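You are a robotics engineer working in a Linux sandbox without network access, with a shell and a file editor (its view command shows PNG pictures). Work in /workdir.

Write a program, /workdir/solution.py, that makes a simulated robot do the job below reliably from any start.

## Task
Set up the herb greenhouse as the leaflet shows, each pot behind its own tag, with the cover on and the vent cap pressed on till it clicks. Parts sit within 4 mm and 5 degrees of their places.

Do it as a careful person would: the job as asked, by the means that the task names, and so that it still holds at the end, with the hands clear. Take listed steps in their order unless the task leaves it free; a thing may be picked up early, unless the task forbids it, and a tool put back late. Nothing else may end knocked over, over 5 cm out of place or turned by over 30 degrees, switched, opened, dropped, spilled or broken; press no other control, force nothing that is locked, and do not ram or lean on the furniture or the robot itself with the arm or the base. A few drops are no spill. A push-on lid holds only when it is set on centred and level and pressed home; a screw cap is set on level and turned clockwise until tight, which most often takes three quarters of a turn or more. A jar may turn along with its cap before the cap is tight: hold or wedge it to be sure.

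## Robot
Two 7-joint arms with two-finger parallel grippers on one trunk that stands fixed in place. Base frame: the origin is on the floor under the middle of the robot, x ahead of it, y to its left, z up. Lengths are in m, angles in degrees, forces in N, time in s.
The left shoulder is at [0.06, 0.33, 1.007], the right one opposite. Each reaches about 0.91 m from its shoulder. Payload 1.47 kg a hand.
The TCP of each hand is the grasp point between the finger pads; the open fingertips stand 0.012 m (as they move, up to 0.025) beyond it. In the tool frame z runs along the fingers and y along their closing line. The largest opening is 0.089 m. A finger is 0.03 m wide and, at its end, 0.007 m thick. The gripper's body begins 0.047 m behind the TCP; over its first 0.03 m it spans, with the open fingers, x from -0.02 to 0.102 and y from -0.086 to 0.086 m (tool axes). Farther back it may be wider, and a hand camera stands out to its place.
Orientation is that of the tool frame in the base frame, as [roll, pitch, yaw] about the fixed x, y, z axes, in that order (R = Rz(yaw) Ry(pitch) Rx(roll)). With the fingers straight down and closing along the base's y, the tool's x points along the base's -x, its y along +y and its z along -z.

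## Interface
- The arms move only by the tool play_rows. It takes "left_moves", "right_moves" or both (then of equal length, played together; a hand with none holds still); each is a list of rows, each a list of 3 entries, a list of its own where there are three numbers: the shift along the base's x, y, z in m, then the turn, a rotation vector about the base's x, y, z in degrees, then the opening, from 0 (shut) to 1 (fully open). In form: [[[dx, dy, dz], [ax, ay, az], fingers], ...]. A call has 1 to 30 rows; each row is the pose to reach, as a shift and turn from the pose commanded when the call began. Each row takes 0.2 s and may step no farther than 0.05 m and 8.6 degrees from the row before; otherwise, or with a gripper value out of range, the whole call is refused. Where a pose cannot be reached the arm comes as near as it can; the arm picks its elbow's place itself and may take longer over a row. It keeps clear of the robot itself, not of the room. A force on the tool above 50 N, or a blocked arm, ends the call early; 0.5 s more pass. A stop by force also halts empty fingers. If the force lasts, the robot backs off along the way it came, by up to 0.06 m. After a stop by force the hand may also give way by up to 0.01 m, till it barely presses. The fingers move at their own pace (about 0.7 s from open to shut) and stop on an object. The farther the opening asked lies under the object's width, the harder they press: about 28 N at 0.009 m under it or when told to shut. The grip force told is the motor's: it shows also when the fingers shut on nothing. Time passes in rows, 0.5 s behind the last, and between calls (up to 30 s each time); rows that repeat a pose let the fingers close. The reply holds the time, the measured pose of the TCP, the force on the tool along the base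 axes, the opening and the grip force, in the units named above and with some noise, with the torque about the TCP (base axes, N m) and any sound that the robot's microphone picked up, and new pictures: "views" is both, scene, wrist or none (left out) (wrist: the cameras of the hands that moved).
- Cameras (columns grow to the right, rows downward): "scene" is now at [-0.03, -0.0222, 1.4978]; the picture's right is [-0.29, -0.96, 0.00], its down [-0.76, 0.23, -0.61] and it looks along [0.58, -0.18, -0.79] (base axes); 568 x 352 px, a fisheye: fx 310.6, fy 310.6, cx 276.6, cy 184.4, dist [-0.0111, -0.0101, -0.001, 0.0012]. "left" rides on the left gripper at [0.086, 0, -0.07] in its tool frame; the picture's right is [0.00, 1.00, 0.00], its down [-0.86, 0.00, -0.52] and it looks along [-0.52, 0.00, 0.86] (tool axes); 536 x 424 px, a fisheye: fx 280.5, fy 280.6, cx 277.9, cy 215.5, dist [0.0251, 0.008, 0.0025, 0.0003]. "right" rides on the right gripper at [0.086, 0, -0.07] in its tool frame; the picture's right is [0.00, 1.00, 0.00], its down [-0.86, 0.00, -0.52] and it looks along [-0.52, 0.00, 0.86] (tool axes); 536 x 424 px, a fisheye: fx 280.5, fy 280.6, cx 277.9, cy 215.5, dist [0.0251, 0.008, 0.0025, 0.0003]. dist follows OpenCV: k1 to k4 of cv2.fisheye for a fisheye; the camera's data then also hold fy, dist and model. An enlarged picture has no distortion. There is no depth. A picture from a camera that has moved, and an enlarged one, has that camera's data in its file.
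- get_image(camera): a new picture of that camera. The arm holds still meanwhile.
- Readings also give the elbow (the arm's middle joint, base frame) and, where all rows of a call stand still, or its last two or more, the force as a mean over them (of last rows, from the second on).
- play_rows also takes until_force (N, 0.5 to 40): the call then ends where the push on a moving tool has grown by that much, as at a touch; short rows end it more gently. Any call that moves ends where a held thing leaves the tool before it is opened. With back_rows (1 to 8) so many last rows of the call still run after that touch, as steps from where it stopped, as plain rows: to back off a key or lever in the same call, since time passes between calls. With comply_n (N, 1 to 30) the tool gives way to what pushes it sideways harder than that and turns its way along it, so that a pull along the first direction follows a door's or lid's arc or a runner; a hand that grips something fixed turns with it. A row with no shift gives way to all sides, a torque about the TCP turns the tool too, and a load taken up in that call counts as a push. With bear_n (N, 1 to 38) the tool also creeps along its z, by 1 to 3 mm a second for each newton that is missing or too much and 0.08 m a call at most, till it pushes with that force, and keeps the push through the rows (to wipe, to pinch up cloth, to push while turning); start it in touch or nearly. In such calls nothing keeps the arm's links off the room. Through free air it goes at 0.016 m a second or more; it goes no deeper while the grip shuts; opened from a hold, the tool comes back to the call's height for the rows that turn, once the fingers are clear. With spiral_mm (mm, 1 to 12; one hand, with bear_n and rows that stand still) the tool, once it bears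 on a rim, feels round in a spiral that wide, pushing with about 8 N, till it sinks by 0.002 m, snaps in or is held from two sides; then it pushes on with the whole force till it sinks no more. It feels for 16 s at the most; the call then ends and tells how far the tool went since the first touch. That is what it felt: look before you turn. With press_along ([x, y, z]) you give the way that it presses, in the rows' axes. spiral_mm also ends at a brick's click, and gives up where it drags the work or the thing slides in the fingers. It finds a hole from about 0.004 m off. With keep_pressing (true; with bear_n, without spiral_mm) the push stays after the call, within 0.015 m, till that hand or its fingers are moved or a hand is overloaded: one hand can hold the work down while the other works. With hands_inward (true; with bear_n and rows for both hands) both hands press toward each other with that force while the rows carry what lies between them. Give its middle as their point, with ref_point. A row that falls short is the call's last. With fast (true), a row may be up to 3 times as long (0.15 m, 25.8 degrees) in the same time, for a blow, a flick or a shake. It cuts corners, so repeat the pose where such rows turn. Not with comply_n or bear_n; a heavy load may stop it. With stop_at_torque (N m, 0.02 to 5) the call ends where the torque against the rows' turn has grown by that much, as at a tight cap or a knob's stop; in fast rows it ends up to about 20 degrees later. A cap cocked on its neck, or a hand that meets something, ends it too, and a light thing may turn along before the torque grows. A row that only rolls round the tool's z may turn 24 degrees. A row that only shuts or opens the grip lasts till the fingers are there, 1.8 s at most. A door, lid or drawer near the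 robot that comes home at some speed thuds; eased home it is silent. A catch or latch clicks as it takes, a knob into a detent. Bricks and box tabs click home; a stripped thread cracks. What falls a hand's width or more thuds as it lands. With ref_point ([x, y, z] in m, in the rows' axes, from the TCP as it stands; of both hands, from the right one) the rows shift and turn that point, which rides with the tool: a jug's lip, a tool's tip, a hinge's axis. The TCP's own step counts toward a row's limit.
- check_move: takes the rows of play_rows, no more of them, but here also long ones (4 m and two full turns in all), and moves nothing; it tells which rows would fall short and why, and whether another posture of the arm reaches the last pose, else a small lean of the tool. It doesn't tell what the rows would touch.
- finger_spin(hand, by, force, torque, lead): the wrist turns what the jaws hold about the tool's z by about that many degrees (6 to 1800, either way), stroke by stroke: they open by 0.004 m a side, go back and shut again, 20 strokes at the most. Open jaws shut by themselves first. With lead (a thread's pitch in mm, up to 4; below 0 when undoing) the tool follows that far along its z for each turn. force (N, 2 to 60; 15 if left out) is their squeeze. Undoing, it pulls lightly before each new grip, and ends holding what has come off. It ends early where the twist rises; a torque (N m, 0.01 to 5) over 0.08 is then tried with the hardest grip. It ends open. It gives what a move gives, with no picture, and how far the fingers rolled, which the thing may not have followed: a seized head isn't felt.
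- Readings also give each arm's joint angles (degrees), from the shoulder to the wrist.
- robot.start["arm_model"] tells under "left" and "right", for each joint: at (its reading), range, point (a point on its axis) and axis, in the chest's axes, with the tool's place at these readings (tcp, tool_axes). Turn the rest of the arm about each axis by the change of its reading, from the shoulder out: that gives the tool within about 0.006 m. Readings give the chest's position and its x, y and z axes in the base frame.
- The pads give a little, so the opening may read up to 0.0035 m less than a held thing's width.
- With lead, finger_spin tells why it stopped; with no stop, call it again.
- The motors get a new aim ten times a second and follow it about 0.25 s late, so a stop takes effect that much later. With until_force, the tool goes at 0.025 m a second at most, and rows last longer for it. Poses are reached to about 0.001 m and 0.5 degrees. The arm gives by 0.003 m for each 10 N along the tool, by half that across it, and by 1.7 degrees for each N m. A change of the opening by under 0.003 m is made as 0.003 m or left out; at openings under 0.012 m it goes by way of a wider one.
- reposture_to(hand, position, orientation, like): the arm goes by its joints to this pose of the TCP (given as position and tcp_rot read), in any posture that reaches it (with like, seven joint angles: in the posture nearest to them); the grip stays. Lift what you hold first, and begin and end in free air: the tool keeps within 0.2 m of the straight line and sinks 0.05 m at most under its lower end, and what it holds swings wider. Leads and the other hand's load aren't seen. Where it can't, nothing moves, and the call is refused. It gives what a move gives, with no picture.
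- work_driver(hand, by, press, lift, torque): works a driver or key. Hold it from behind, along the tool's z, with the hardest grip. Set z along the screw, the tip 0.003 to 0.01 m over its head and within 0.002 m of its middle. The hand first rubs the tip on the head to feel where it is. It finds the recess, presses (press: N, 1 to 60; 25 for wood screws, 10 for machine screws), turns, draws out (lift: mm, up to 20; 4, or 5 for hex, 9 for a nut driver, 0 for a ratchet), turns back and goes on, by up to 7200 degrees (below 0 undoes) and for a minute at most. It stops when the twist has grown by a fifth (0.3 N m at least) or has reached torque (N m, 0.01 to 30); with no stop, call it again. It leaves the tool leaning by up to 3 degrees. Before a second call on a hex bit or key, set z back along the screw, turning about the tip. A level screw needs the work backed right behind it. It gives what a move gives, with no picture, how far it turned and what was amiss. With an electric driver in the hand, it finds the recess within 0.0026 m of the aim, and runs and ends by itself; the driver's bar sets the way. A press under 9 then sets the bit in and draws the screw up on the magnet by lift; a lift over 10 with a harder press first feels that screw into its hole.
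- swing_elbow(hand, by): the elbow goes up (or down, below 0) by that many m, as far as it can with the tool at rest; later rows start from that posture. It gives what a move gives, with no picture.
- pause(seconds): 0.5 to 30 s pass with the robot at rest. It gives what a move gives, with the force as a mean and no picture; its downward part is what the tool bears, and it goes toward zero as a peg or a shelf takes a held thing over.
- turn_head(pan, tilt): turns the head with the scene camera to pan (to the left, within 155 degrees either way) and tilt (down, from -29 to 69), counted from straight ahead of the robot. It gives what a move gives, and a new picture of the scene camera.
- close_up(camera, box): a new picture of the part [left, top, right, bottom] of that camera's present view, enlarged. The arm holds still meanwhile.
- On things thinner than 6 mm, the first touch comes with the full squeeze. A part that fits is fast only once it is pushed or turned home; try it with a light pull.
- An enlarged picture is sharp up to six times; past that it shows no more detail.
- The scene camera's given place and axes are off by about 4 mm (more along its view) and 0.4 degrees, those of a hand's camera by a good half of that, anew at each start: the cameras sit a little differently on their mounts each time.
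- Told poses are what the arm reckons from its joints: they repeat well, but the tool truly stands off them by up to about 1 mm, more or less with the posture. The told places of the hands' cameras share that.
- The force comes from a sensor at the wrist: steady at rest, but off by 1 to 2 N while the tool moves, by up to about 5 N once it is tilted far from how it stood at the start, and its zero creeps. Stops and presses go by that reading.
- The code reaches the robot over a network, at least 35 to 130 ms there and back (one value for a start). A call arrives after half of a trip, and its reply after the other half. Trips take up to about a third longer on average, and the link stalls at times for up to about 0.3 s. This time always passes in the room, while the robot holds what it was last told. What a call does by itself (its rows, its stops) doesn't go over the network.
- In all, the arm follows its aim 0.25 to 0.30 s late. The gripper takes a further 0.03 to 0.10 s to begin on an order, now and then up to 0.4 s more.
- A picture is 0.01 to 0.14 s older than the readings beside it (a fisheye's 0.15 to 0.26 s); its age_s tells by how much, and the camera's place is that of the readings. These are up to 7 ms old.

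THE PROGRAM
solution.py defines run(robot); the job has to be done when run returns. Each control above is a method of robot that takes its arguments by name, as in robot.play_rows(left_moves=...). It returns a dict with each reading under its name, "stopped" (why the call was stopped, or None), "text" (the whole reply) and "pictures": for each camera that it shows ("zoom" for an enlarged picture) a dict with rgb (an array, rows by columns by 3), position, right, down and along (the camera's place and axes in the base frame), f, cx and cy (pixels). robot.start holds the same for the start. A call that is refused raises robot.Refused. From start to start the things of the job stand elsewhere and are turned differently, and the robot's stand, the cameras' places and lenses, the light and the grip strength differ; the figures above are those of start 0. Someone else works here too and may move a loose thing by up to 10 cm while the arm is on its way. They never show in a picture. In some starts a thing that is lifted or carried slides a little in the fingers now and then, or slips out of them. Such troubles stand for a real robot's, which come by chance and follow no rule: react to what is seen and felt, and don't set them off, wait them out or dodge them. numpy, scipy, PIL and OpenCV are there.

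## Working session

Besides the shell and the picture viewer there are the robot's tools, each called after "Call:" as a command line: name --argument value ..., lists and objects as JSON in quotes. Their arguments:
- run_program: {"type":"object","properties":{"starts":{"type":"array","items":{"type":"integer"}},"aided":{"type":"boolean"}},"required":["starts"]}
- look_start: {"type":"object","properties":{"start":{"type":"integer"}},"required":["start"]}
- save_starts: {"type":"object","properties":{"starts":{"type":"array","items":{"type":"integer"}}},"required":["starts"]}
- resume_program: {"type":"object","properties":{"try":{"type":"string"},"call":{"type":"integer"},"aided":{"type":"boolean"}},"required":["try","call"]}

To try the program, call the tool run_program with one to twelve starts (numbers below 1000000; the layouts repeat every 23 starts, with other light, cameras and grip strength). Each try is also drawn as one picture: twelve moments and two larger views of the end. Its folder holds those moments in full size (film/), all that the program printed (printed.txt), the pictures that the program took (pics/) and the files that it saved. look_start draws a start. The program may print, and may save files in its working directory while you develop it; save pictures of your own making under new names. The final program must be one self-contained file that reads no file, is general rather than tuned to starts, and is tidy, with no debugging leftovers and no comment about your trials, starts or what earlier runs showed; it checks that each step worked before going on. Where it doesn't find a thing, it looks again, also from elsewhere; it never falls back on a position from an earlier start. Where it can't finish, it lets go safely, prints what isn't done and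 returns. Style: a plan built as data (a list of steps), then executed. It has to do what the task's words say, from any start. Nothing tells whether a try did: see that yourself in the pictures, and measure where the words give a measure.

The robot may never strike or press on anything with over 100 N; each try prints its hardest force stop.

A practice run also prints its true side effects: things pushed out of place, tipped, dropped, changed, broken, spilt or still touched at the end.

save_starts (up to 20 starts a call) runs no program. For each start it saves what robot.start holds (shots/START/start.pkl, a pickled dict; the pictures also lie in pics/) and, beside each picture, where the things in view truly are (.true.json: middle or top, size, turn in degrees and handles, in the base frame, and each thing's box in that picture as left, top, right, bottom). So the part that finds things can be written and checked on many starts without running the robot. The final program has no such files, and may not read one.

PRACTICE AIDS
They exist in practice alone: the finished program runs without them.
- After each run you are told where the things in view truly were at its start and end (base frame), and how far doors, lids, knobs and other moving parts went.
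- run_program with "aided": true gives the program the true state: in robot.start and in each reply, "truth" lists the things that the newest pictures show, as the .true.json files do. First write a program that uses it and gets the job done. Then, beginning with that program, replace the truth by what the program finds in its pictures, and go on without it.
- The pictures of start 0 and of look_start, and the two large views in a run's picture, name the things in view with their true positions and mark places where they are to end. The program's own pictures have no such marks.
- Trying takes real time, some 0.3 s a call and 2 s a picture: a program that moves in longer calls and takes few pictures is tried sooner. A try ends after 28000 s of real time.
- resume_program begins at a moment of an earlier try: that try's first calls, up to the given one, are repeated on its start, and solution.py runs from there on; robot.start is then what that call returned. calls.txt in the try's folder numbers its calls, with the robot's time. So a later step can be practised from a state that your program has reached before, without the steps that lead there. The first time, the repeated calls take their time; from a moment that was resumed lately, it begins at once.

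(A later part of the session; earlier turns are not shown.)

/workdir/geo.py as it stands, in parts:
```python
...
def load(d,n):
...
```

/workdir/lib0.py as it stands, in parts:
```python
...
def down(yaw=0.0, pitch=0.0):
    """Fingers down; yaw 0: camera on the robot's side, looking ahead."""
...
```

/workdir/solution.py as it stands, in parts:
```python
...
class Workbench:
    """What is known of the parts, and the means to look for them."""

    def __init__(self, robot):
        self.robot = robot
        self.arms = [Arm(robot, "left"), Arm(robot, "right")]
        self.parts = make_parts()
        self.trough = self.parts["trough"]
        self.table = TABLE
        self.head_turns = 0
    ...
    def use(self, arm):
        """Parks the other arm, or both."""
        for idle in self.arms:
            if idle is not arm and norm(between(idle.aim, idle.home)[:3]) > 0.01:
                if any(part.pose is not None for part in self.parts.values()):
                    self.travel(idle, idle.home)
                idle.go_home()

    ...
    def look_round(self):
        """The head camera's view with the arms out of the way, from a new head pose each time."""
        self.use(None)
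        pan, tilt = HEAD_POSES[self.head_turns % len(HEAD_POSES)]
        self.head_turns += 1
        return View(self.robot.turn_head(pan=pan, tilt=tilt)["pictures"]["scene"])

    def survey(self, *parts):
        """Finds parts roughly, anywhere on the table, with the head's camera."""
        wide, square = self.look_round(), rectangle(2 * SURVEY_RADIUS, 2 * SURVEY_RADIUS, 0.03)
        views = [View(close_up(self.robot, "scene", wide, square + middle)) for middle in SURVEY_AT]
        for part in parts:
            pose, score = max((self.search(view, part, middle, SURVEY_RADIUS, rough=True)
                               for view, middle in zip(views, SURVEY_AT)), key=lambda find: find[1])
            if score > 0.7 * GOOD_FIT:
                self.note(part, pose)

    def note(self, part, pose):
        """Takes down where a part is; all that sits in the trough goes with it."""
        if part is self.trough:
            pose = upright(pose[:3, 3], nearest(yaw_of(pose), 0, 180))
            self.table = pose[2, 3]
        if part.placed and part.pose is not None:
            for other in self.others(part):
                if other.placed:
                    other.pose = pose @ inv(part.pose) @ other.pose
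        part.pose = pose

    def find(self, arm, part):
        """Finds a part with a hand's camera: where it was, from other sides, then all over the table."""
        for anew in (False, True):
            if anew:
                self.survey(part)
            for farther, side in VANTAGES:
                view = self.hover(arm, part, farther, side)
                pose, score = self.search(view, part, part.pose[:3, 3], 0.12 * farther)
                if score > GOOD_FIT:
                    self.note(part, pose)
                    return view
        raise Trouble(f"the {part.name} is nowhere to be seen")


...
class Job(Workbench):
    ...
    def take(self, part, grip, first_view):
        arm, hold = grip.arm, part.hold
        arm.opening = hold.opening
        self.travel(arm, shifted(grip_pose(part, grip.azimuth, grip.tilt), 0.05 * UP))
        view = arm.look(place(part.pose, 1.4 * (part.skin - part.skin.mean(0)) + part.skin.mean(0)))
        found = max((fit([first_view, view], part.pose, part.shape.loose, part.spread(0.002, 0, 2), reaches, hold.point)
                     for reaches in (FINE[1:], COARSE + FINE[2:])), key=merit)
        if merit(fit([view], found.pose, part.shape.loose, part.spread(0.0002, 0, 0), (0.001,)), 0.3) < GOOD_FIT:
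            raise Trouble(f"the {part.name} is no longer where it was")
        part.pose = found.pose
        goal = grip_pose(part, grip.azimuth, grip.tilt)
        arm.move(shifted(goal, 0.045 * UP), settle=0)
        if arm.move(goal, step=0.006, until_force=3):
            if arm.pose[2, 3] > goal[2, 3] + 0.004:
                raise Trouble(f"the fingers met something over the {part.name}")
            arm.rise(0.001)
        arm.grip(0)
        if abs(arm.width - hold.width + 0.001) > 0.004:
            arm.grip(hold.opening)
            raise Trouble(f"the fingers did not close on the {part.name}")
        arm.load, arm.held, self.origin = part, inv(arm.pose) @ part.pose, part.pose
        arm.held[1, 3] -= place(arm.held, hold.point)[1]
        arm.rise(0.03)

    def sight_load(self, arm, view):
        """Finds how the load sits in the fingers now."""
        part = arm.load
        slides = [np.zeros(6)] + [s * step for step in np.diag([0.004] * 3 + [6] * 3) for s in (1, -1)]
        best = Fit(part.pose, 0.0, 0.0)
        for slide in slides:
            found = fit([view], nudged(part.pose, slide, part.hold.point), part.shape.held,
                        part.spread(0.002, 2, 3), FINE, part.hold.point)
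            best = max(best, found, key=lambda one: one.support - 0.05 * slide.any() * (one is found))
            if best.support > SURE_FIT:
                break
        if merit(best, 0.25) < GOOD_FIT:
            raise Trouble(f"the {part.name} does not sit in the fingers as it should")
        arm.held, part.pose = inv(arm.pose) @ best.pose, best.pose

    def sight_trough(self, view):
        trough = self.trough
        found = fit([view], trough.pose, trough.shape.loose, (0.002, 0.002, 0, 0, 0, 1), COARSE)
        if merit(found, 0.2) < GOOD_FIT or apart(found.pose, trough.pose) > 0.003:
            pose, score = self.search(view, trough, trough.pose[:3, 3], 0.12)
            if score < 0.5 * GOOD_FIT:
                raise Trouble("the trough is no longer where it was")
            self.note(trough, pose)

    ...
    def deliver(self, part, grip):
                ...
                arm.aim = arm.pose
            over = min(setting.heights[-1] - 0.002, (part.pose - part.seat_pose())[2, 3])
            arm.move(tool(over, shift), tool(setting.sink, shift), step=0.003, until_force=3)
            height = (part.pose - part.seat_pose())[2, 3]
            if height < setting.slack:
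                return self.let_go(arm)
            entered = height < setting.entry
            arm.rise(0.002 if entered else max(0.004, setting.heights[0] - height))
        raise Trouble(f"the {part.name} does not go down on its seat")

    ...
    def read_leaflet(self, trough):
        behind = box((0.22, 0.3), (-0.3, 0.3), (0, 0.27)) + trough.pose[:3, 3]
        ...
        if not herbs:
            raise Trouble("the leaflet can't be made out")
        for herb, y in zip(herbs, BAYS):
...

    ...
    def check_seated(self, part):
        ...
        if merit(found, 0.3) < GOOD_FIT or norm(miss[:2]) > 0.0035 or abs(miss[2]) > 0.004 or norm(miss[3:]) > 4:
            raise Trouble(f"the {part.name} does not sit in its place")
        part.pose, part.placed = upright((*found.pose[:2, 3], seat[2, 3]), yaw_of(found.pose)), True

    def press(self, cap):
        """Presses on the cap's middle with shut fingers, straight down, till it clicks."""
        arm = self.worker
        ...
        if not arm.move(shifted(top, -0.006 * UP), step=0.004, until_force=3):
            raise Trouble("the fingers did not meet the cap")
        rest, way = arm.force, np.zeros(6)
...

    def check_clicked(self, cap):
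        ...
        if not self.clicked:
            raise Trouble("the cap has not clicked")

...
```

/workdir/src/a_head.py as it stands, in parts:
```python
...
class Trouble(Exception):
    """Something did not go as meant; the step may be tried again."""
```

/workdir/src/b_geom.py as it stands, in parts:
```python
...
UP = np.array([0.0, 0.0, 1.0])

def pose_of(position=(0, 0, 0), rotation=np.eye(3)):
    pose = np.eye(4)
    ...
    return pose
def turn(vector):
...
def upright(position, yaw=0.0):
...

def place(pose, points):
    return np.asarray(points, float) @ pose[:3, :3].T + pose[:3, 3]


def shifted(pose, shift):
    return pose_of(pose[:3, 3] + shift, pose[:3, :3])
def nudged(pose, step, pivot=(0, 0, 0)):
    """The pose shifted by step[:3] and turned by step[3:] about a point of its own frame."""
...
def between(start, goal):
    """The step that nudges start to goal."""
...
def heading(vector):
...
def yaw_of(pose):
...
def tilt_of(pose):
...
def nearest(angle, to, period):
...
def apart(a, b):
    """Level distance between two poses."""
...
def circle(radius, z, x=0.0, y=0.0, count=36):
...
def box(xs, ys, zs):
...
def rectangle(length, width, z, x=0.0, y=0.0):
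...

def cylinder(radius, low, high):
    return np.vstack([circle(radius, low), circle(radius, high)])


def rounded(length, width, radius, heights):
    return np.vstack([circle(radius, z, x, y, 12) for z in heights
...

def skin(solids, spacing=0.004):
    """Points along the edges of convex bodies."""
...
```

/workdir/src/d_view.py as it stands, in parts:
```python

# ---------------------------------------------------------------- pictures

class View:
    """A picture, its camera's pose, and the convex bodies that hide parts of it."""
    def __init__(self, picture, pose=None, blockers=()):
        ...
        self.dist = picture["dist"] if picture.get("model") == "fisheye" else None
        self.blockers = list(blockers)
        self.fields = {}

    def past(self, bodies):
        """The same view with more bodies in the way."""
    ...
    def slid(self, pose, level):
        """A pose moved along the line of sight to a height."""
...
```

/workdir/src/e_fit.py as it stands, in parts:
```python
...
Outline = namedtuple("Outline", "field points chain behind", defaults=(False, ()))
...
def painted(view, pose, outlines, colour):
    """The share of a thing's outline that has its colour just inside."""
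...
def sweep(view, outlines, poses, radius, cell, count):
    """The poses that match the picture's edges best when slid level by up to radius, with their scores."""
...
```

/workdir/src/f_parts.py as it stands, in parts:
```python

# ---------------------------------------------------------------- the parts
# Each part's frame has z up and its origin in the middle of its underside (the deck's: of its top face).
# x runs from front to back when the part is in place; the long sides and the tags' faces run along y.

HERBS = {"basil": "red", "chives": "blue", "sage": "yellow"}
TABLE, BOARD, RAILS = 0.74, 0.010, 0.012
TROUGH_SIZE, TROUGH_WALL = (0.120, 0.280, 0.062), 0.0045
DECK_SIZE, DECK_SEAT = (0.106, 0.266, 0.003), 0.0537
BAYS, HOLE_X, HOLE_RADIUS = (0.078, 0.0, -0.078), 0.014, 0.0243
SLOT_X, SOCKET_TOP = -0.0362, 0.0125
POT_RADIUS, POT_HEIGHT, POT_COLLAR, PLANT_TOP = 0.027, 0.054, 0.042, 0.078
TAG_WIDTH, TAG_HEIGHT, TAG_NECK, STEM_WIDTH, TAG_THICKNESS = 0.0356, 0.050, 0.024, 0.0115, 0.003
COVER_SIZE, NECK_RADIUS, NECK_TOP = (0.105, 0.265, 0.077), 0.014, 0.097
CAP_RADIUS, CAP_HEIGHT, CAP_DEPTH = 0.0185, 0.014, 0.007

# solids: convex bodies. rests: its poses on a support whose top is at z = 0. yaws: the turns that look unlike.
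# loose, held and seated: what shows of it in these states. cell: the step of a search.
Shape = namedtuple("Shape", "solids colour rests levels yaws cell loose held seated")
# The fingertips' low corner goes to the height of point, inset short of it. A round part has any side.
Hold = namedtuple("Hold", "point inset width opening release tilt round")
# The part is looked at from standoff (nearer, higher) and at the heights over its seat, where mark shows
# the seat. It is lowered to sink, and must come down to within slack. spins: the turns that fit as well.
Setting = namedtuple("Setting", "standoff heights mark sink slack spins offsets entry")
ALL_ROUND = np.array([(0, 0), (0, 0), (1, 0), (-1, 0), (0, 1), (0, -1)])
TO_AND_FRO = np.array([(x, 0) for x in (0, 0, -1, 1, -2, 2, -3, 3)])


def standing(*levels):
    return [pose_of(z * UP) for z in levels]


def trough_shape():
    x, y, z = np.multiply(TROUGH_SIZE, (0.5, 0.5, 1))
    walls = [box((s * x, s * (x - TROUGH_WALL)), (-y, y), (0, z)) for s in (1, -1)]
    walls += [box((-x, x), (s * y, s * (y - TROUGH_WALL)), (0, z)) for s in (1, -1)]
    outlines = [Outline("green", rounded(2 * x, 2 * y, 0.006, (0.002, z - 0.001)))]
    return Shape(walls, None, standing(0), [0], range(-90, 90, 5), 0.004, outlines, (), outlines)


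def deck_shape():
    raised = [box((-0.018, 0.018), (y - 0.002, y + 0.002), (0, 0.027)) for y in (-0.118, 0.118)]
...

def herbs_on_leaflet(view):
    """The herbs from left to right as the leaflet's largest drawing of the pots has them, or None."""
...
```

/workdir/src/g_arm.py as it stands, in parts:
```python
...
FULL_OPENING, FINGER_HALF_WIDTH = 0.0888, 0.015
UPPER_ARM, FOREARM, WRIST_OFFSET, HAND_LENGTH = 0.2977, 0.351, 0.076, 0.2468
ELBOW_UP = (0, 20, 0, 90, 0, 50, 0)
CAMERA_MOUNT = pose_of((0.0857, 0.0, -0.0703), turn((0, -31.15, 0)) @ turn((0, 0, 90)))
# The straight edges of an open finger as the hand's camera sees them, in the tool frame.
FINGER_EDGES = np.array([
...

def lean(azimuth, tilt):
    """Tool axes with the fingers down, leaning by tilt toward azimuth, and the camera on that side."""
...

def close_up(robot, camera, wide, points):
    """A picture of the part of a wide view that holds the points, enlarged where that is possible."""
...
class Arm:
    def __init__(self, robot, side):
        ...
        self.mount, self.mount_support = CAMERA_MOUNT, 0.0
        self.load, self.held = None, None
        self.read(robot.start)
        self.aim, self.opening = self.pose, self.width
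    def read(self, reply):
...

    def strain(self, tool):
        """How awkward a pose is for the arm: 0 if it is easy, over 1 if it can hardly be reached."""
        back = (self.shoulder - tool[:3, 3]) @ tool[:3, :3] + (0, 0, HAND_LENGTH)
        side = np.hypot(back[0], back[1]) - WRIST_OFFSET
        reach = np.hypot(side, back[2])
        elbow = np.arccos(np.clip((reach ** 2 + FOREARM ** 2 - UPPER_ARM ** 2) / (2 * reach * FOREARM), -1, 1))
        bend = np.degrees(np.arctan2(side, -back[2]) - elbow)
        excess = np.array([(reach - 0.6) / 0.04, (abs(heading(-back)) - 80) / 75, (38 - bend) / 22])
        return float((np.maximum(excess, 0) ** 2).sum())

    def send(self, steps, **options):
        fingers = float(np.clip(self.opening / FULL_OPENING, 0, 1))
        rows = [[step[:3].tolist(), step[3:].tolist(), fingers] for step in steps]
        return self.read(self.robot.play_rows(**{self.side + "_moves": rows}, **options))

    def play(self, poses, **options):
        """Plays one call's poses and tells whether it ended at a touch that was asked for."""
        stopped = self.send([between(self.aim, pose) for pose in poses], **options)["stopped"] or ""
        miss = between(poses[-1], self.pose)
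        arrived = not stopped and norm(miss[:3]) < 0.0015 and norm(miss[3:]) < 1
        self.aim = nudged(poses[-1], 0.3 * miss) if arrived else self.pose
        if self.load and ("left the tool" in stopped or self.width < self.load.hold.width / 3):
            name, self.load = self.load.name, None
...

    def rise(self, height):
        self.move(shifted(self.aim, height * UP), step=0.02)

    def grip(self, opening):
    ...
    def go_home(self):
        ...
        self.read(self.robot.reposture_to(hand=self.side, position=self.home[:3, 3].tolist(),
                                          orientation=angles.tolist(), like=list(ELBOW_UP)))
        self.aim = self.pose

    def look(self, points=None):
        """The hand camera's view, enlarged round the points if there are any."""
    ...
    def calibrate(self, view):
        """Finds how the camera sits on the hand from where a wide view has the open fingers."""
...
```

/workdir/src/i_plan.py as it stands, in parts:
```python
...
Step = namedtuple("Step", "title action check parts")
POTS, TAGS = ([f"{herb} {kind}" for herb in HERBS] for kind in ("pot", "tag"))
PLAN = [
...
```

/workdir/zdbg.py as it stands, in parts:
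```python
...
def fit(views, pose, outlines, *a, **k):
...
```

```bash
cd /workdir; mkdir -p old/src2; cp src/*.py old/src2/; python3 - <<'E'
s=open('src/b_geom.py').read()
s=s[:s.index("def skin(")].replace("(z,))\n\n\n\ndef cylinder","(z,))\n\n\ndef cylinder")
s=s.replace('''def pose_of(''','''def unit(vectors):
    return vectors / np.maximum(norm(vectors, axis=-1, keepdims=True), 1e-12)


def dot(a, b):
    return np.sum(a * b, axis=-1, keepdims=True)


def pose_of(''',1)
s=s.replace('''def place(pose, points):
    return np.asarray(points, float) @ pose[:3, :3].T + pose[:3, 3]
''','''def place(pose, points):
    """Points of a pose's frame in the base frame; for a stack of poses, a stack of them."""
    turned = np.asarray(points, float) @ np.swapaxes(pose[..., :3, :3], -1, -2)
    return turned + (pose[:3, 3] if pose.ndim == 2 else pose[:, None, :3, 3])
''')
s+='''def skin(solids, spacing):
    """Points all over the faces of convex bodies."""
    patches = []
    for body in solids:
        for face in body[ConvexHull(body).simplices]:
            steps = np.linspace(0, 1, int(norm(face - np.roll(face, 1, 0), axis=1).max() / spacing) + 2)
            patches.append(np.array([(a, b, 1 - a - b) for a in steps for b in steps if a + b < 1.0001]) @ face)
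    points = np.vstack(list(solids) + patches)
    return points[np.unique(np.round(points / spacing), axis=0, return_index=True)[1]]


class Relief:
    """A map of how high things stand over the table, each widened by a margin."""

    CELL, CORNER, SIZE = 0.002, (0.1, -1.0), (550, 1000)

    def __init__(self, bodies, floor, margin=0.0):
        top = np.full(self.SIZE, floor, np.float32)
        for body in sorted(bodies, key=lambda body: body[:, 2].max()):
            corners = np.int32(16 * (body[:, :2] - self.CORNER)[:, ::-1] / self.CELL)
            cv2.fillConvexPoly(top, cv2.convexHull(corners), max(floor, body[:, 2].max()), shift=4)
        self.top = cv2.dilate(top, cv2.getStructuringElement(cv2.MORPH_ELLIPSE, (2 * int(margin / self.CELL) + 1,) * 2))

    def under(self, points):
        cells = np.clip(np.rint((points[..., :2] - self.CORNER) / self.CELL), 0, np.subtract(self.SIZE, 1)).astype(int)
        return self.top[cells[..., 0], cells[..., 1]]

    def gap(self, points):
        """How far a body's points could sink before one of them touches."""
        return (points[..., 2] - self.under(points)).min(-1)
'''
open('src/b_geom.py','w').write(s)

s=open('src/f_parts.py').read()
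leaflet=s[s.index("def herbs_on_leaflet"):]
s='''

# ---------------------------------------------------------------- the parts
# Each part's frame has z up and its origin in the middle of its underside (the deck's: of its top face).
# x runs from front to back when the part is in place; the long sides and the tags' faces run along y.

HERBS = {"basil": "red", "chives": "blue", "sage": "yellow"}
TABLE, BOARD, RAILS = 0.74, 0.010, 0.012
TROUGH_SIZE, TROUGH_WALL = (0.120, 0.280, 0.062), 0.0045
DECK_SIZE, DECK_SEAT = (0.106, 0.266, 0.003), 0.0537
BAYS, HOLE_X, HOLE_RADIUS = (0.078, 0.0, -0.078), 0.014, 0.0243
SLOT_X, SOCKET_TOP = -0.0362, 0.0125
POT_RADIUS, POT_HEIGHT, POT_COLLAR, PLANT_TOP = 0.027, 0.054, 0.042, 0.078
TAG_WIDTH, TAG_HEIGHT, TAG_NECK, STEM_WIDTH, TAG_THICKNESS = 0.0356, 0.050, 0.024, 0.0115, 0.003
COVER_SIZE, NECK_RADIUS, NECK_TOP = (0.105, 0.265, 0.077), 0.014, 0.097
CAP_RADIUS, CAP_HEIGHT, CAP_DEPTH = 0.0185, 0.014, 0.007

ROUND, EITHER_WAY = range(0, 360, 15), (0, 180)
ALL_ROUND = np.array([(0, 0), (0, 0), (1, 0), (-1, 0), (0, 1), (0, -1), (1, 1), (-1, -1), (1, -1), (-1, 1)])
TO_AND_FRO = np.array([(x, 0) for x in (0, 0, -1, 1, -2, 2, -3, 3)])

# A way to lie: the poses over a table at z = 0, the outlines to search for, and those for a close look.
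# A part in a steady rest is level, on one of the supports that it may have at first.
Rest = namedtuple("Rest", "poses outlines close steady")
# solids: convex bodies. spins: the turns about z that leave it alike. cell: the step of a search.
# supports: the heights on which it may stand. stable: the pitches in which it can be laid down.
# held, seated: what shows of it in these states. holder: what stays behind when it is taken.
Shape = namedtuple("Shape", "solids colour spins cell supports stable rests held seated holder", defaults=[()])
# The jaws close on point along one of the axes, and reach past it by depth. pitches: the least, the best
# and the largest lean of the fingers against the part's z when it is set on its seat.
Hold = namedtuple("Hold", "point axes depth width opening release pitches")
# The part is looked at from standoff (nearer, higher) and at the heights over its seat, where mark shows
# the seat. It is lowered to sink, or up to drop higher where the hand needs room, and must come down to
# within slack. offsets: where to try. Under the height entry it is in its guide already.
Setting = namedtuple("Setting", "standoff heights mark sink drop slack offsets entry", defaults=[0])


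def laid(solids, level, yaw, pitch=0, roll=0):
    """The pose in which a part, so turned, has its middle over the origin and its lowest point on level."""
    rotation = Rotation.from_euler("ZXY", (yaw, roll, pitch), degrees=True).as_matrix()
    points = np.vstack(solids) @ rotation.T
    return pose_of((*-(points.min(0) + points.max(0))[:2] / 2, level - points[:, 2].min()), rotation)


def rests(solids, outlines, levels, yaws, leans=((0, 0),), close=None, steady=False):
    return [Rest([laid(solids, level, yaw, *lean) for yaw in yaws], outlines, close or outlines, steady)
            for level in levels for lean in leans]


def sides(turns):
    return [turn(side * UP)[:, 1] for side in turns]


def make_trough():
    x, y, z = np.multiply(TROUGH_SIZE, (0.5, 0.5, 1))
    walls = [box((s * x, s * (x - TROUGH_WALL)), (-y, y), (0, z)) for s in (1, -1)]
    walls += [box((-x, x), (s * y, s * (y - TROUGH_WALL)), (0, z)) for s in (1, -1)]
    outlines = [Outline("green", rounded(2 * x, 2 * y, 0.006, (0.002, z - 0.001)))]
    ways = rests(walls, outlines, [0], range(-90, 90, 5), steady=True)
    return Part("trough", Shape(walls, None, EITHER_WAY, 0.004, (), (), ways, (), outlines))


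def make_deck(trough):
    raised = [box((-0.018, 0.018), (y - 0.002, y + 0.002), (0, 0.027)) for y in (-0.118, 0.118)]
    raised += [box((SLOT_X - 0.006, SLOT_X + 0.006), (y - 0.0125, y + 0.0125), (0, SOCKET_TOP)) for y in BAYS]
    plate = np.vstack([rectangle(*DECK_SIZE[:2], z) for z in (0.0, -DECK_SIZE[2])])
    solids = [plate] + raised
    holes = [Outline("not white", circle(HOLE_RADIUS, 0, HOLE_X, y), behind=raised) for y in BAYS]
    slots = [Outline("dark", rectangle(0.004, 0.013, SOCKET_TOP, SLOT_X, y)) for y in BAYS]
    outlines = holes + slots + [Outline("white", plate[:4], behind=raised)]
    ways = rests(solids, outlines, (BOARD + RAILS, BOARD / 2), range(0, 360, 5), steady=True)
    ways += rests(solids, outlines, (0.005, 0.045), range(0, 360, 6), [(0, 0), (25, 0), (-25, 0), (0, 15), (0, -15)])
    ways += rests(solids, outlines, [0.005], range(0, 360, 6), [(50, 0), (-50, 0)])
    shape = Shape(solids, None, [0], 0.003, (0, BOARD, BOARD + RAILS), (), ways, outlines, holes + slots)
    hold = Hold((SLOT_X, 0, 0.0067), sides(EITHER_WAY), 0.0057, 0.024, 0.040, 0.036, (8, 25, 45))
    setting = Setting((0.11, 0.04), (0.025,), (), -0.006, 0.001, 0.003, 0.0015 * ALL_ROUND)
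    return Part("deck", shape, [hold], setting, trough, DECK_SEAT * UP)


def make_pot(herb, deck):
    colour = HERBS[herb]
    collar = cylinder(POT_RADIUS, POT_COLLAR, POT_HEIGHT)
    cone = np.vstack([circle(0.0235, POT_COLLAR), circle(0.017, 0.0)])
    body = np.vstack([collar, circle(0.017, 0.0)])
    soil = Outline("dark", circle(POT_RADIUS - 0.0025, POT_HEIGHT))
    standing, hanging = [soil, Outline(colour, body)], [soil, Outline(colour, collar)]
    lying = [Outline(colour, collar, behind=[cone]), Outline(colour, cone, behind=[collar])]
    ways = rests([body], standing, [BOARD / 2], [0], steady=True)
    ways += rests([body], hanging, [DECK_SEAT - POT_COLLAR], [0]) + rests([body], standing, [DECK_SEAT], [0])
    ways += rests([body], lying, (0.005, 0.03, 0.055), ROUND, [(77, 0)])
    ways += rests([body], standing, (0.005, 0.035), range(0, 360, 30), [(25, 0), (50, 0)])
    shape = Shape([body, cylinder(0.014, POT_HEIGHT, PLANT_TOP)], colour, ROUND, 0.002, (0, BOARD), (0, 77), ways,
                  standing, hanging)
    hold = Hold((0, 0, 0.048), sides(ROUND), 0.011, 2 * POT_RADIUS, 0.074, 0.061, (0, 25, 65))
    setting = Setting((0.04, 0.09), (0.05,), [Outline("not white", circle(HOLE_RADIUS, POT_COLLAR))],
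                      0.004, 0.022, 0.008, 0.003 * ALL_ROUND)
    return Part(herb + " pot", shape, [hold], setting, deck, (HOLE_X, 0, -POT_COLLAR))


def make_tag(herb, deck):
    colour, half, stem = HERBS[herb], TAG_WIDTH / 2, STEM_WIDTH / 2
    profiles = ([(half, TAG_NECK), (half, TAG_HEIGHT - 0.0033), (half - 0.001, TAG_HEIGHT - 0.001),
                 (half - 0.0033, TAG_HEIGHT)], [(0.003, 0.0), (stem, 0.005), (stem, TAG_NECK)])
    solids = [np.vstack([box((-TAG_THICKNESS / 2, TAG_THICKNESS / 2), (-y, y), (z,)) for y, z in profile])
              for profile in profiles]
    head, foot = (Outline(colour, body, behind=[other]) for body, other in (solids, solids[::-1]))
    ways = rests(solids, [head], [BOARD], range(-90, 90, 15), steady=True)
    ways += rests(solids, [head], [DECK_SEAT + SOCKET_TOP - TAG_NECK], range(-90, 90, 15))
    ways += rests(solids, [head, foot], (0.005, 0.03, 0.055), ROUND,
                  [(90, 0), (55, 0), (125, 0), (20, 0), (160, 0), (90, 40), (90, -40)])
    shape = Shape(solids, colour, EITHER_WAY, 0.002, [BOARD], [90], ways, [head, foot], [head],
                  [box((-0.008, 0.008), (-0.012, 0.012), (0, 0.026))])
    hold = Hold((0, 0, 0.040), sides(EITHER_WAY), 0.013, TAG_WIDTH, 0.050, 0.044, (0, 22, 66))
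    setting = Setting((0.0, 0.07), (0.036, 0.028), [Outline("dark", rectangle(0.004, 0.013, TAG_NECK))],
                      -0.003, 0.009, 0.003, 0.0005 * TO_AND_FRO, 0.019)
    return Part(herb + " tag", shape, [hold], setting, deck, (SLOT_X, 0, SOCKET_TOP - TAG_NECK))


def make_cover(trough):
    """The clear walls look grey; through the roof, their lower edge frames a lighter patch."""
    length, width = COVER_SIZE[0] - 0.004, COVER_SIZE[1] - 0.004
    solids = [np.vstack([rectangle(*COVER_SIZE[:2], z) for z in (0, COVER_SIZE[2])]),
              cylinder(NECK_RADIUS, COVER_SIZE[2], NECK_TOP)]
    vent = Outline("dark", circle(0.011, NECK_TOP))
    walls = [Outline("grey", rounded(length, width, 0.003, (0.0, COVER_SIZE[2] - 0.001))), vent]
    ways = rests(solids, walls, [BOARD / 2], range(-90, 90, 5), close=[vent], steady=True)
    ways += rests(solids, walls, (0.005, 0.06), range(0, 360, 6), [(0, 0), (20, 0), (0, 12)], close=[vent])
    shape = Shape(solids, None, EITHER_WAY, 0.003, (0, BOARD), (), ways,
                  [Outline("light", rectangle(length, width, 0.0015)), vent], [vent])
    hold = Hold((0, 0, COVER_SIZE[2] + 0.010), sides(ROUND), 0.007, 2 * NECK_RADIUS, 0.05, 0.05, (8, 26, 45))
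    setting = Setting((0.0, 0.065), (0.06,), (), -0.006, 0.001, 0.0028, 0.0015 * ALL_ROUND)
    return Part("cover", shape, [hold], setting, trough, DECK_SEAT * UP)


def make_cap(cover):
    solids = [cylinder(CAP_RADIUS, 0, CAP_HEIGHT)]
    top = [Outline("green", circle(CAP_RADIUS - 0.0002, CAP_HEIGHT - 0.001))]
    whole = [Outline("green", cylinder(CAP_RADIUS - 0.0002, 0.0005, CAP_HEIGHT - 0.001))]
    levels = (0.005, 0.03, DECK_SEAT + COVER_SIZE[2])
    ways = rests(solids, top, [BOARD / 2], [0], steady=True)
    ways += rests(solids, whole, levels, [0]) + rests(solids, whole, levels, ROUND, [(30, 0), (90, 0)])
    shape = Shape(solids, "green", ROUND, 0.002, (0, BOARD), (0, 90), ways, top, top)
    hold = Hold((0, 0, 0.007), sides(ROUND), 0.0055, 2 * CAP_RADIUS, 0.06, 0.05, (0, 20, 65))
    setting = Setting((0.04, 0.017), (0.013,), [Outline("dark", circle(0.011, CAP_DEPTH))],
                      -0.003, 0.001, 0.003, 0.001 * ALL_ROUND)
    return Part("cap", shape, [hold], setting, cover, (NECK_TOP - CAP_DEPTH) * UP)


class Part:
    def __init__(self, name, shape, holds=(), setting=None, base=None, seat=(0, 0, 0)):
        self.name, self.shape, self.holds, self.setting = name, shape, holds, setting
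        self.base, self.seat = base, pose_of(seat)
        self.skin = skin(shape.solids, 0.03 * norm(np.ptp(np.vstack(shape.solids), axis=0)))
        self.centre = (self.skin.min(0) + self.skin.max(0)) / 2
        self.radius = norm(self.skin - self.centre, axis=1).max()
        self.pose = self.first_pose = None
        self.rest, self.views = None, []
        self.placed, self.upset = base is None, False

    def solids(self):
        return [place(self.pose, body) for body in self.shape.solids]

    def middle(self):
        return place(self.pose, self.centre)

    def spread(self, shift, tilt, yaw):
        """How far off each coordinate of its pose may be; an upright round part has no yaw to find."""
        return [shift] * 3 + [tilt, tilt, yaw if tilt or self.shape.spins is not ROUND else 0]

    def seat_pose(self):
        return self.base.pose @ self.seat


def make_parts():
    """All parts by name. The bay of each pot and tag is filled in from the leaflet."""
    trough = make_trough()
    deck, cover = make_deck(trough), make_cover(trough)
    herbs = [make(herb, deck) for make in (make_pot, make_tag) for herb in HERBS]
    return {part.name: part for part in (trough, deck, *herbs, cover, make_cap(cover))}


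'''+leaflet
open('src/f_parts.py','w').write(s)

s=open('src/g_arm.py').read()
a=s.index("def lean("); b=s.index("def close_up(")
s=s[:a]+'''def lean(azimuth, tilt, roll=0.0):
    """Tool axes with the fingers down, leaning by tilt toward azimuth, and the camera on that side."""
    return Rotation.from_euler("ZXY", (azimuth, roll, -tilt), degrees=True).as_matrix() * (1, -1, -1)


def lean_of(tool):
    azimuth, roll, pitch = Rotation.from_matrix(tool[:3, :3] * (1, -1, -1)).as_euler("ZXY", degrees=True)
    return np.array([azimuth, -pitch, roll])


def finger_length(width):
    """How far the fingertips stand beyond the TCP at an opening."""
    return float(np.sqrt(0.055 ** 2 - (width / 2 - 0.009) ** 2) - 0.030)


def pinch(point, width, depth, azimuth, tilt, roll=0.0):
    """The tool pose that has point midway across the pads, and the fingertips' low corner depth under it."""
    level, axes = lean(azimuth, 0, roll), lean(azimuth, tilt, roll)
    way, slope = (1 if tilt >= 0 else -1), np.tan(np.radians(abs(tilt) + 0.01))
    ahead = min(depth / slope, 2 * FINGER_HALF_WIDTH * np.hypot(1, slope) - depth * slope)
    corner = point + level @ (way * (depth * slope - ahead) / 2, 0, depth)
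    return pose_of(corner - axes @ (-way * FINGER_HALF_WIDTH, 0, finger_length(width)), axes)


def hand_points(width):
    """Points all over the hand, in the tool frame."""
    finger = FINGER_SKIN + (0, width / 2, finger_length(width))
    return np.vstack([finger, finger * (1, -1, 1), PALM_SKIN])


'''+s[b:]
s=s.replace('''# The straight edges''','''FINGER_SKIN = skin([box((-0.015, 0.015), (0, 0.007), (-0.006, 0)), box((-0.015, 0.015), (0, 0.011), (-0.04, -0.006))], 0.005)
FINGER_SKIN = np.vstack([FINGER_SKIN, skin([box((-0.018, 0.018), (0, 0.03), (-0.075, -0.034))], 0.012)])
PALM_SKIN = np.vstack([skin([box((-0.02, 0.102), (-0.086, 0.086), (-0.077, -0.047))], 0.018),
                       skin([box((-0.05, 0.11), (-0.07, 0.07), (-0.25, -0.077))], 0.035)])
# The straight edges''')
a=s.index("    def strain("); b=s.index("    def send(")
s=s[:a]+'''    def strain(self, tool):
        """How awkward a pose, or each of a stack, is with the elbow up: 0 if easy, over 1 if hardly reached."""
        along = tool[..., :3, 2]
        flange, elbow = tool[..., :3, 3] - HAND_LENGTH * along, self.shoulder
        for _ in range(3):
            side = unit(elbow - flange - dot(elbow - flange, along) * along)
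            wrist = flange + WRIST_OFFSET * side
            reach, line = norm(wrist - self.shoulder, axis=-1, keepdims=True), unit(wrist - self.shoulder)
            run = np.clip((reach ** 2 + UPPER_ARM ** 2 - FOREARM ** 2) / (2 * reach), -UPPER_ARM, UPPER_ARM)
            elbow = self.shoulder + run * line + np.sqrt(UPPER_ARM ** 2 - run ** 2) * unit(UP - line[..., 2:] * line)
        bend, twist = np.degrees(np.arccos(np.clip([dot(unit(wrist - elbow), along), -dot(side, tool[..., :3, 0])], -1, 1)))
        excess = [(reach - 0.6) / 0.04, (0.35 - reach) / 0.05, (38 - bend) / 20, (twist - 80) / 110, (twist - 140) / 15,
                  (TABLE + 0.12 - wrist[..., 2:]) / 0.04]
        return (np.maximum(excess, 0) ** 2).sum(0)[..., 0]

    def posture(self, tool):
        """A pose's position and lean, with the azimuth counted the way that the wrist can turn."""
        azimuth, tilt, roll = lean_of(tool)
        return np.array([*tool[:3, 3], nearest(azimuth, heading(tool[:3, 3] - self.shoulder), 360), tilt, roll])

'''+s[b:]
a=s.index("        if self.load and (\"left the tool\""); b=s.index("    def rise(")
s=s[:a]+'''        if self.load and ("left the tool" in stopped or self.width < self.hold.width / 3):
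            part, self.load = self.load, None
            raise Trouble(f"the {part.name} slipped out of the fingers")
        if "as much as was asked" in stopped:
            return True
        if stopped or norm(miss[:3]) > 0.008 or norm(miss[3:]) > 4:
            self.stuck = True
            raise Trouble(f"the {self.side} arm fell short of its aim ({stopped or 'out of reach'})")
        return False

    def move(self, *path, step=0.045, settle=2, **options):
        """Goes along straight lines through the path's poses, easing in and out; True after a touch."""
        path = (self.aim,) + path
        legs = [between(a, b) for a, b in zip(path, path[1:])]
        marks = np.cumsum([0] + [max(norm(leg[:3]) / step, norm(leg[3:]) / 7.5, 1e-6) for leg in legs])
        rows = np.arange(1, int(marks[-1]) + 4)
        pace = np.cumsum(np.minimum(3, np.minimum(rows, rows[::-1])))
        poses = []
        for at in np.interp(pace / pace[-1] * marks[-1], marks, range(len(marks))):
            leg = min(int(at), len(legs) - 1)
            poses.append(nudged(path[leg], (at - leg) * legs[leg]))
        poses += [path[-1]] * settle
        return any(self.play(call, **options) for call in np.array_split(poses, (len(poses) + 29) // 30))

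'''+s[b:]
s=s.replace("        self.load, self.held = None, None\n","        self.load = self.hold = self.held = None\n        self.stuck = False\n")
s=s.replace("""like=list(ELBOW_UP)))
        self.aim = self.pose""","""like=list(ELBOW_UP)))
        self.aim, self.stuck = self.pose, False""")
s=s.replace("self.move(shifted(self.aim, height * UP), step=0.02)","self.move(shifted(self.aim, height * UP), step=0.02, settle=1)")
open('src/g_arm.py','w').write(s)
E
cat > src/h_job.py <<'E'


# ---------------------------------------------------------------- finding the parts

Find = namedtuple("Find", "score pose rest")
POOR_FIT, GOOD_FIT, SURE_FIT = 0.4, 0.55, 0.85
COARSE, FINE = (0.006, 0.003, 0.0015), (0.004, 0.002, 0.001, 0.0005)
SEARCH_PASSES = ((3, 2, 1, 0.8), (1.2, 1, 0.8))
HEAD_POSES = ((0, 44), (12, 50), (-12, 38))
SURVEY_AT, SURVEY_RADIUS = [np.array((0.69, y, TABLE)) for y in (0.15, -0.15, 0.45, -0.45)], 0.22
# From where a hand's camera looks for a part: how much farther off than usual, and how far aside.
VANTAGES = ((1.0, 0.0), (1.4, 0.09), (1.4, -0.09))
CARRY_GAP, CARRY_MARGIN = 0.02, 0.014


def merit(found, enough=0.6):
    return found.support * min(1.0, found.seen / enough)


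def best_of(finds):
    return max(finds, key=lambda find: find.score, default=Find(0.0, None, None))


def around(pose, outlines, margin):
    """The corners of a box round the outlines of a part."""
    points = place(pose, np.vstack([outline.points for outline in outlines]))
    return box(*zip(points.min(0) - margin, points.max(0) + margin))


class Workbench:
    """What is known of the parts, and the means to look for them."""

    def __init__(self, robot):
        self.robot = robot
        self.arms = [Arm(robot, "left"), Arm(robot, "right")]
        self.worker = None
        self.parts = make_parts()
        self.trough = self.parts["trough"]
        self.table = TABLE
        self.fixtures = {}
        self.head_turns = 0

    def others(self, part):
        return [other for other in self.parts.values() if other is not part and other.pose is not None]

    def obstacles(self, part):
        """All that is known to stand on the table, but for one part."""
        groups = [other.solids() for other in self.others(part)] + list(self.fixtures.values())
        return [body for group in groups for body in group]

    def use(self, arm):
        """Parks the other arm, or both."""
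        for idle in self.arms:
            if idle is not arm and norm(between(idle.aim, idle.home)[:3]) > 0.01:
                if idle is self.worker:
                    self.travel(idle, idle.home)
                idle.go_home()
        self.worker = arm

    def travel(self, arm, goal):
        """Takes the hand and its load straight up, across with a gap over all that is in the way, and down."""
        body = hand_points(max(arm.width, arm.opening))
        if arm.load:
            body = np.vstack([body, place(arm.held, arm.load.skin)])
        start, end = arm.posture(arm.aim), arm.posture(goal)
        count = int(max(norm((end - start)[:3]) / 0.01, norm((end - start)[3:]) / 4)) + 2
        line = np.array([pose_of(at[:3], lean(*at[3:])) for at in np.linspace(start, end, count)])
        relief = Relief(self.obstacles(arm.load), self.table + BOARD, CARRY_MARGIN)
        lifts = np.maximum(0, CARRY_GAP - relief.gap(place(line, body)))
        ramps = 0.015 * np.maximum(0, np.abs(np.arange(count) - np.arange(count)[:, None]) - 1)
        path = [shifted(pose, lift * UP) for pose, lift in zip(line, (lifts - ramps).max(1))]
        arm.move(*path, goal, step=0.03 if arm.load else 0.04, settle=3)

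    def hover(self, point, distance, aside=0.0):
        """Brings a hand's camera over a point; the hand at work does it, unless that is far more awkward."""
        poses = [(arm, pose_of(point - axes @ (distance * arm.mount[:3, 2] + arm.mount[:3, 3] + (0, aside, 0)), axes))
                 for arm in self.arms
                 for axes in (lean(heading(point - arm.shoulder), tilt) for tilt in range(15, 55, 5))]
        arm, pose = min(poses, key=lambda one: one[0].strain(one[1]) + 1.5 * (one[0] is not self.worker))
        self.use(arm)
        arm.opening = FULL_OPENING
        self.travel(arm, pose)
        if arm.mount_support < 0.9:
            arm.calibrate(arm.look())
        return arm

    def masked(self, view, part):
        """A view without the other parts of the same colour."""
        colour = part.shape.colour
        return view.past(body for other in self.others(part) if colour and other.shape.colour == colour
                         for body in other.solids())

    def judge(self, views, part, pose, rest, reaches):
        """Fits a part that is taken to lie in a certain way."""
        found = fit(views, pose, rest.outlines, part.spread(0.005, 0 if rest.steady else 8, 5), reaches, part.centre)
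        score, colour = merit(found), part.shape.colour
        if colour:
            score *= min(1.0, 0.4 + 1.5 * max(painted(view, found.pose, rest.outlines, colour) for view in views))
        return Find(score, found.pose, rest)

    def search(self, view, part, middle, radius):
        """The likenesses of a part within radius of middle; in any pose if it may have been upset."""
        view, cell = self.masked(view, part), part.shape.cell
        origin, finds = pose_of((*middle[:2], self.table)), []
        for steady in (True, False) if part.upset else (True,):
            peaks = [Find(score, pose, rest) for rest in part.shape.rests if rest.steady == steady
                     for score, pose in sweep(view, rest.outlines, origin @ np.array(rest.poses), radius, cell, 4)]
            for peak in sorted(peaks, key=lambda find: -find.score)[:4 if steady else 8]:
                find = best_of(self.judge([view], part, peak.pose, peak.rest, cell * np.array(reaches))
                               for reaches in SEARCH_PASSES)
                finds.append(find._replace(pose=self.levelled(view, part, find, peak.pose[2, 3])))
        return sorted(finds, key=lambda find: -find.score)

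    def levelled(self, view, part, find, level):
        """One view tells distance poorly: slides a find along the line of sight to where it can rest."""
        if view.from_afar:
            return view.slid(find.pose, level)
        lowest = part.skin[:, 2].min()
        for support in part.shape.supports if find.rest.steady else ():
            if -0.0065 < find.pose[2, 3] + lowest - self.table - support < 0.0035:
                return view.slid(find.pose, self.table + support - lowest)
        return find.pose

    def look_round(self):
        """The head camera's view with the arms out of the way, from a new head pose each time."""
        self.use(None)
        pan, tilt = HEAD_POSES[self.head_turns % len(HEAD_POSES)]
        self.head_turns += 1
        return View(self.robot.turn_head(pan=pan, tilt=tilt)["pictures"]["scene"])

    def survey(self, *parts):
        """Finds parts roughly, anywhere on the table, with the head's camera."""
        wide, square = self.look_round(), rectangle(2 * SURVEY_RADIUS, 2 * SURVEY_RADIUS, 0.03)
        views = [View(close_up(self.robot, "scene", wide, square + middle)) for middle in SURVEY_AT]
        for part in parts:
            find = best_of(find for view, middle in zip(views, SURVEY_AT)
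                           for find in self.search(view, part, middle, SURVEY_RADIUS))
            if find.score > POOR_FIT:
                self.note(part, find.pose)

    def note(self, part, pose):
        """Takes down where a part is; all that sits in the trough goes with it."""
        if part is self.trough:
            pose = upright(pose[:3, 3], nearest(yaw_of(pose), 0, 180))
            self.table = pose[2, 3]
            self.fixtures.setdefault("leaflet", [place(pose, box((0.2, 0.4), (-0.25, 0.25), (0, 0.27)))])
        if part.placed and part.pose is not None:
            for other in self.others(part):
                if other.placed:
                    other.pose = pose @ inv(part.pose) @ other.pose
        if not part.placed and not part.upset:
            part.first_pose = pose
            self.fixtures[part.name] = [place(pose, body) for body in part.shape.holder]
        part.pose = pose

    def look_closer(self, part, guess):
        """Fits a part to enlarged views from two sides."""
        middle, views = place(guess.pose, part.centre), []
        for aside in (0.07, -0.07):
            arm = self.hover(middle, 0.19 + 0.45 * part.radius, aside)
            views.append(self.masked(arm.look(middle + box(*[(-part.radius - 0.01, part.radius + 0.01)] * 3)), part))
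        finds = [guess] + [find for view in views for find in self.search(view, part, middle, 0.025)[:4]]
        finds = [self.judge(views, part, find.pose, find.rest, (0.008,) + COARSE + (0.001,)) for find in finds]
        return best_of(find._replace(score=find.score + 0.04 * find.rest.steady) for find in finds), views

    def places_to_look(self, part):
        """Where it was, from several sides; where the head's camera sees it; then all along the table."""
        for anew in (False, True):
            if anew:
                self.survey(part)
            yield from ((part.middle(), *vantage) for vantage in VANTAGES)
        yield from ((point, 1.7, 0.0) for point in SURVEY_AT)

    def find(self, part):
        """Finds a part exactly, with a hand's camera."""
        for point, farther, aside in self.places_to_look(part):
            views = [self.hover(point, farther * (0.2 + 0.45 * part.radius), aside).look()]
            find = best_of(self.search(views[0], part, point, 0.12 * farther))
            if find.score > POOR_FIT and (part.upset or find.score < GOOD_FIT):
                find, views = self.look_closer(part, find)
            if find.score > GOOD_FIT:
                self.note(part, find.pose)
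                part.rest, part.views = find.rest, views
                return
            part.upset = part is not self.trough
        raise Trouble(f"the {part.name} is nowhere to be seen")


# ---------------------------------------------------------------- choosing grips

# The hand takes the part with a lean (azimuth, tilt, roll) and brings it to target.
Move = namedtuple("Move", "cost arm hold lean target")
NO_MOVE = Move(np.inf, None, None, None, None)
TILTS = range(-35, 65, 5)
EASY, HOPELESS = 1.8, 6.0


def cheapest(moves):
    return min(moves, key=lambda move: move.cost, default=NO_MOVE)


class Chooser:
    """Weighs the ways to take a part and to set it down, among the things that stand on the table."""

    def __init__(self, bench, part, failures=()):
        self.bench, self.part, self.failures = bench, part, failures
        self.near, self.wide = (Relief(bench.obstacles(part), bench.table, margin) for margin in (0, 0.006))

    def tool(self, pose, hold, angles):
        """The tool's pose for a grip, as deep as what lies under the part allows."""
        point = place(pose, hold.point)
        floor = max(self.near.under(point), place(pose, self.part.skin)[:, 2].min())
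        return pinch(point, hold.width, np.clip(point[2] - floor - 0.001, 0.001, hold.depth), *angles)

    def crowding(self, tools, opening, allowed):
        """The cost of a hand's being near things, where it may stay higher by allowed."""
        points = place(tools, hand_points(opening))
        lift, wide_lift = (np.maximum(0, -relief.gap(points)) for relief in (self.near, self.wide))
        beyond = np.maximum(0, lift - allowed)
        return (0.3 * np.minimum(1, lift / allowed) + np.minimum(beyond / 0.001, 2 + beyond / 0.005)
                + 0.4 * np.minimum(1, (wide_lift - lift) / 0.01))

    def picks(self, arm, pose, hold):
        """The leans with which an arm can take the part in a pose, the tool's poses and their costs."""
        axes = [axis for axis in np.array(hold.axes) @ pose[:3, :3].T if abs(axis[2]) < 0.65]
        leans = np.array([(heading(axis) - 90, tilt, np.degrees(np.arcsin(axis[2]))) for axis in axes for tilt in TILTS])
        tools = np.array([self.tool(pose, hold, angles) for angles in leans]).reshape(-1, 4, 4)
        costs = np.maximum(arm.strain(tools), arm.strain(pose_of(0.08 * UP) @ tools))
        for failed in self.failures:
            costs += 1.5 * (norm(tools[:, :3, :3] - failed[:3, :3], axis=(1, 2)) < 0.4) * (apart(failed, pose) < 0.05)
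        keep = np.flatnonzero(costs < HOPELESS / 2)
        return leans[keep], tools[keep], costs[keep] + self.crowding(tools[keep], hold.opening, 0.002)

    def carry(self, arm, pose, hold, picks, target, allowed):
        """The cheapest of the picks for bringing the part from pose to target, in any spin that fits."""
        leans, tools, costs = picks
        targets = np.array([target @ upright((0, 0, 0), spin) for spin in self.part.shape.spins])
        ends = targets[:, None] @ inv(pose) @ tools
        swing = np.abs(ends[..., :3, :3] - tools[:, :3, :3]).sum((-1, -2))
        costs = costs + arm.strain(ends) + 0.03 * swing + 4 * ends[..., 2, 1] ** 2
        spins, rows = np.unravel_index(np.argsort(costs, axis=None)[:300], costs.shape)
        costs = costs[spins, rows] + self.crowding(ends[spins, rows], hold.release, allowed)
        costs += 0.4 * (self.bench.worker not in (None, arm))
        return cheapest(Move(cost, arm, hold, leans[row], targets[spin]) for cost, spin, row in zip(costs, spins, rows))

    def to_seat(self, pose):
        part, hold = self.part, self.part.holds[0]
        least, best, most = hold.pitches
        moves = []
        for arm in self.bench.arms:
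            leans, tools, costs = self.picks(arm, pose, hold)
            up = pose[:3, 2] @ tools[:, :3, :3]
            pitch = np.degrees(np.arctan2(up[:, 0], -up[:, 2]))
            costs = costs + 0.8 * (1 - 1 / (1 + ((pitch - best) / 18) ** 2))
            keep = (pitch > least - 1) & (pitch < most + 1)
            moves.append(self.carry(arm, pose, hold, (leans[keep], tools[keep], costs[keep]), part.seat_pose(),
                                    part.setting.drop))
        return cheapest(moves)

    def free_poses(self, pitches):
        """Poses on free parts of the table: in front of the trough, and where other parts have been."""
        part, bench = self.part, self.bench
        if not part.shape.stable:
            return [part.first_pose]
        firsts = [other.first_pose[:3, 3] for other in bench.parts.values() if other.first_pose is not None]
        spots = [(min(first[0] for first in firsts), bench.trough.pose[1, 3] + y, bench.table) for y in (0, 0.07, -0.07)]
        spots += [(x, y, bench.table + BOARD) for x, y, _ in firsts]
        poses = [pose_of(spot) @ laid(part.shape.solids[:2], 0, yaw, pitch) for spot in spots for pitch in pitches
                 for yaw in (range(0, 360, 30) if pitch else [0])]
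        return [pose for pose in poses if self.wide.gap(place(pose, 1.3 * (part.skin - part.centre) * (1, 1, 1)
                                                              + part.centre)) > -0.012]

    def to_better_place(self):
        """The move to a free place that is cheapest together with the move from there to the seat."""
        part, best = self.part, NO_MOVE
        ways = [(arm, hold, self.picks(arm, part.pose, hold)) for arm in self.bench.arms for hold in part.holds]
        moves = [cheapest(self.carry(arm, part.pose, hold, picks, target, 0.004) for arm, hold, picks in ways)
                 for target in self.free_poses(part.shape.stable)]
        for move in sorted(moves, key=lambda move: move.cost):
            if move.cost < min(best.cost, HOPELESS):
                best = cheapest([best, move._replace(cost=move.cost + self.to_seat(move.target).cost)])
        return best


# ---------------------------------------------------------------- handling the parts

PRESS_LIMIT = 44
MOVES_PER_TRY = 5


class Job(Workbench):
    def __init__(self, robot):
        super().__init__(robot)
        self.failures = []
        self.clicked = False

    def take(self, part, move):
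        arm, hold, rest = move.arm, move.hold, part.rest
        chooser = Chooser(self, part)
        arm.opening = hold.opening
        self.travel(arm, shifted(chooser.tool(part.pose, hold, move.lean), 0.05 * UP))
        view = self.masked(arm.look(around(part.pose, rest.close, 0.012)), part)
        spread = part.spread(0.002, 0 if rest.steady else 2, 2)
        found = max((fit(part.views + [view], part.pose, rest.close, spread, reaches, hold.point)
                     for reaches in (FINE[1:], COARSE + FINE[2:])), key=merit)
        if merit(fit([view], found.pose, rest.close, part.spread(0.0003, 0, 0), (0.001,)), 0.3) < POOR_FIT:
            raise Trouble(f"the {part.name} is no longer where it was")
        part.pose = found.pose
        goal = chooser.tool(part.pose, hold, move.lean)
        self.failures.append(goal)
        flat = place(part.pose, hold.point)[2] < place(part.pose, part.skin)[:, 2].min() + 0.004
        if arm.move(shifted(goal, 0.04 * UP), shifted(goal, -0.004 * flat * UP), step=0.005, until_force=3):
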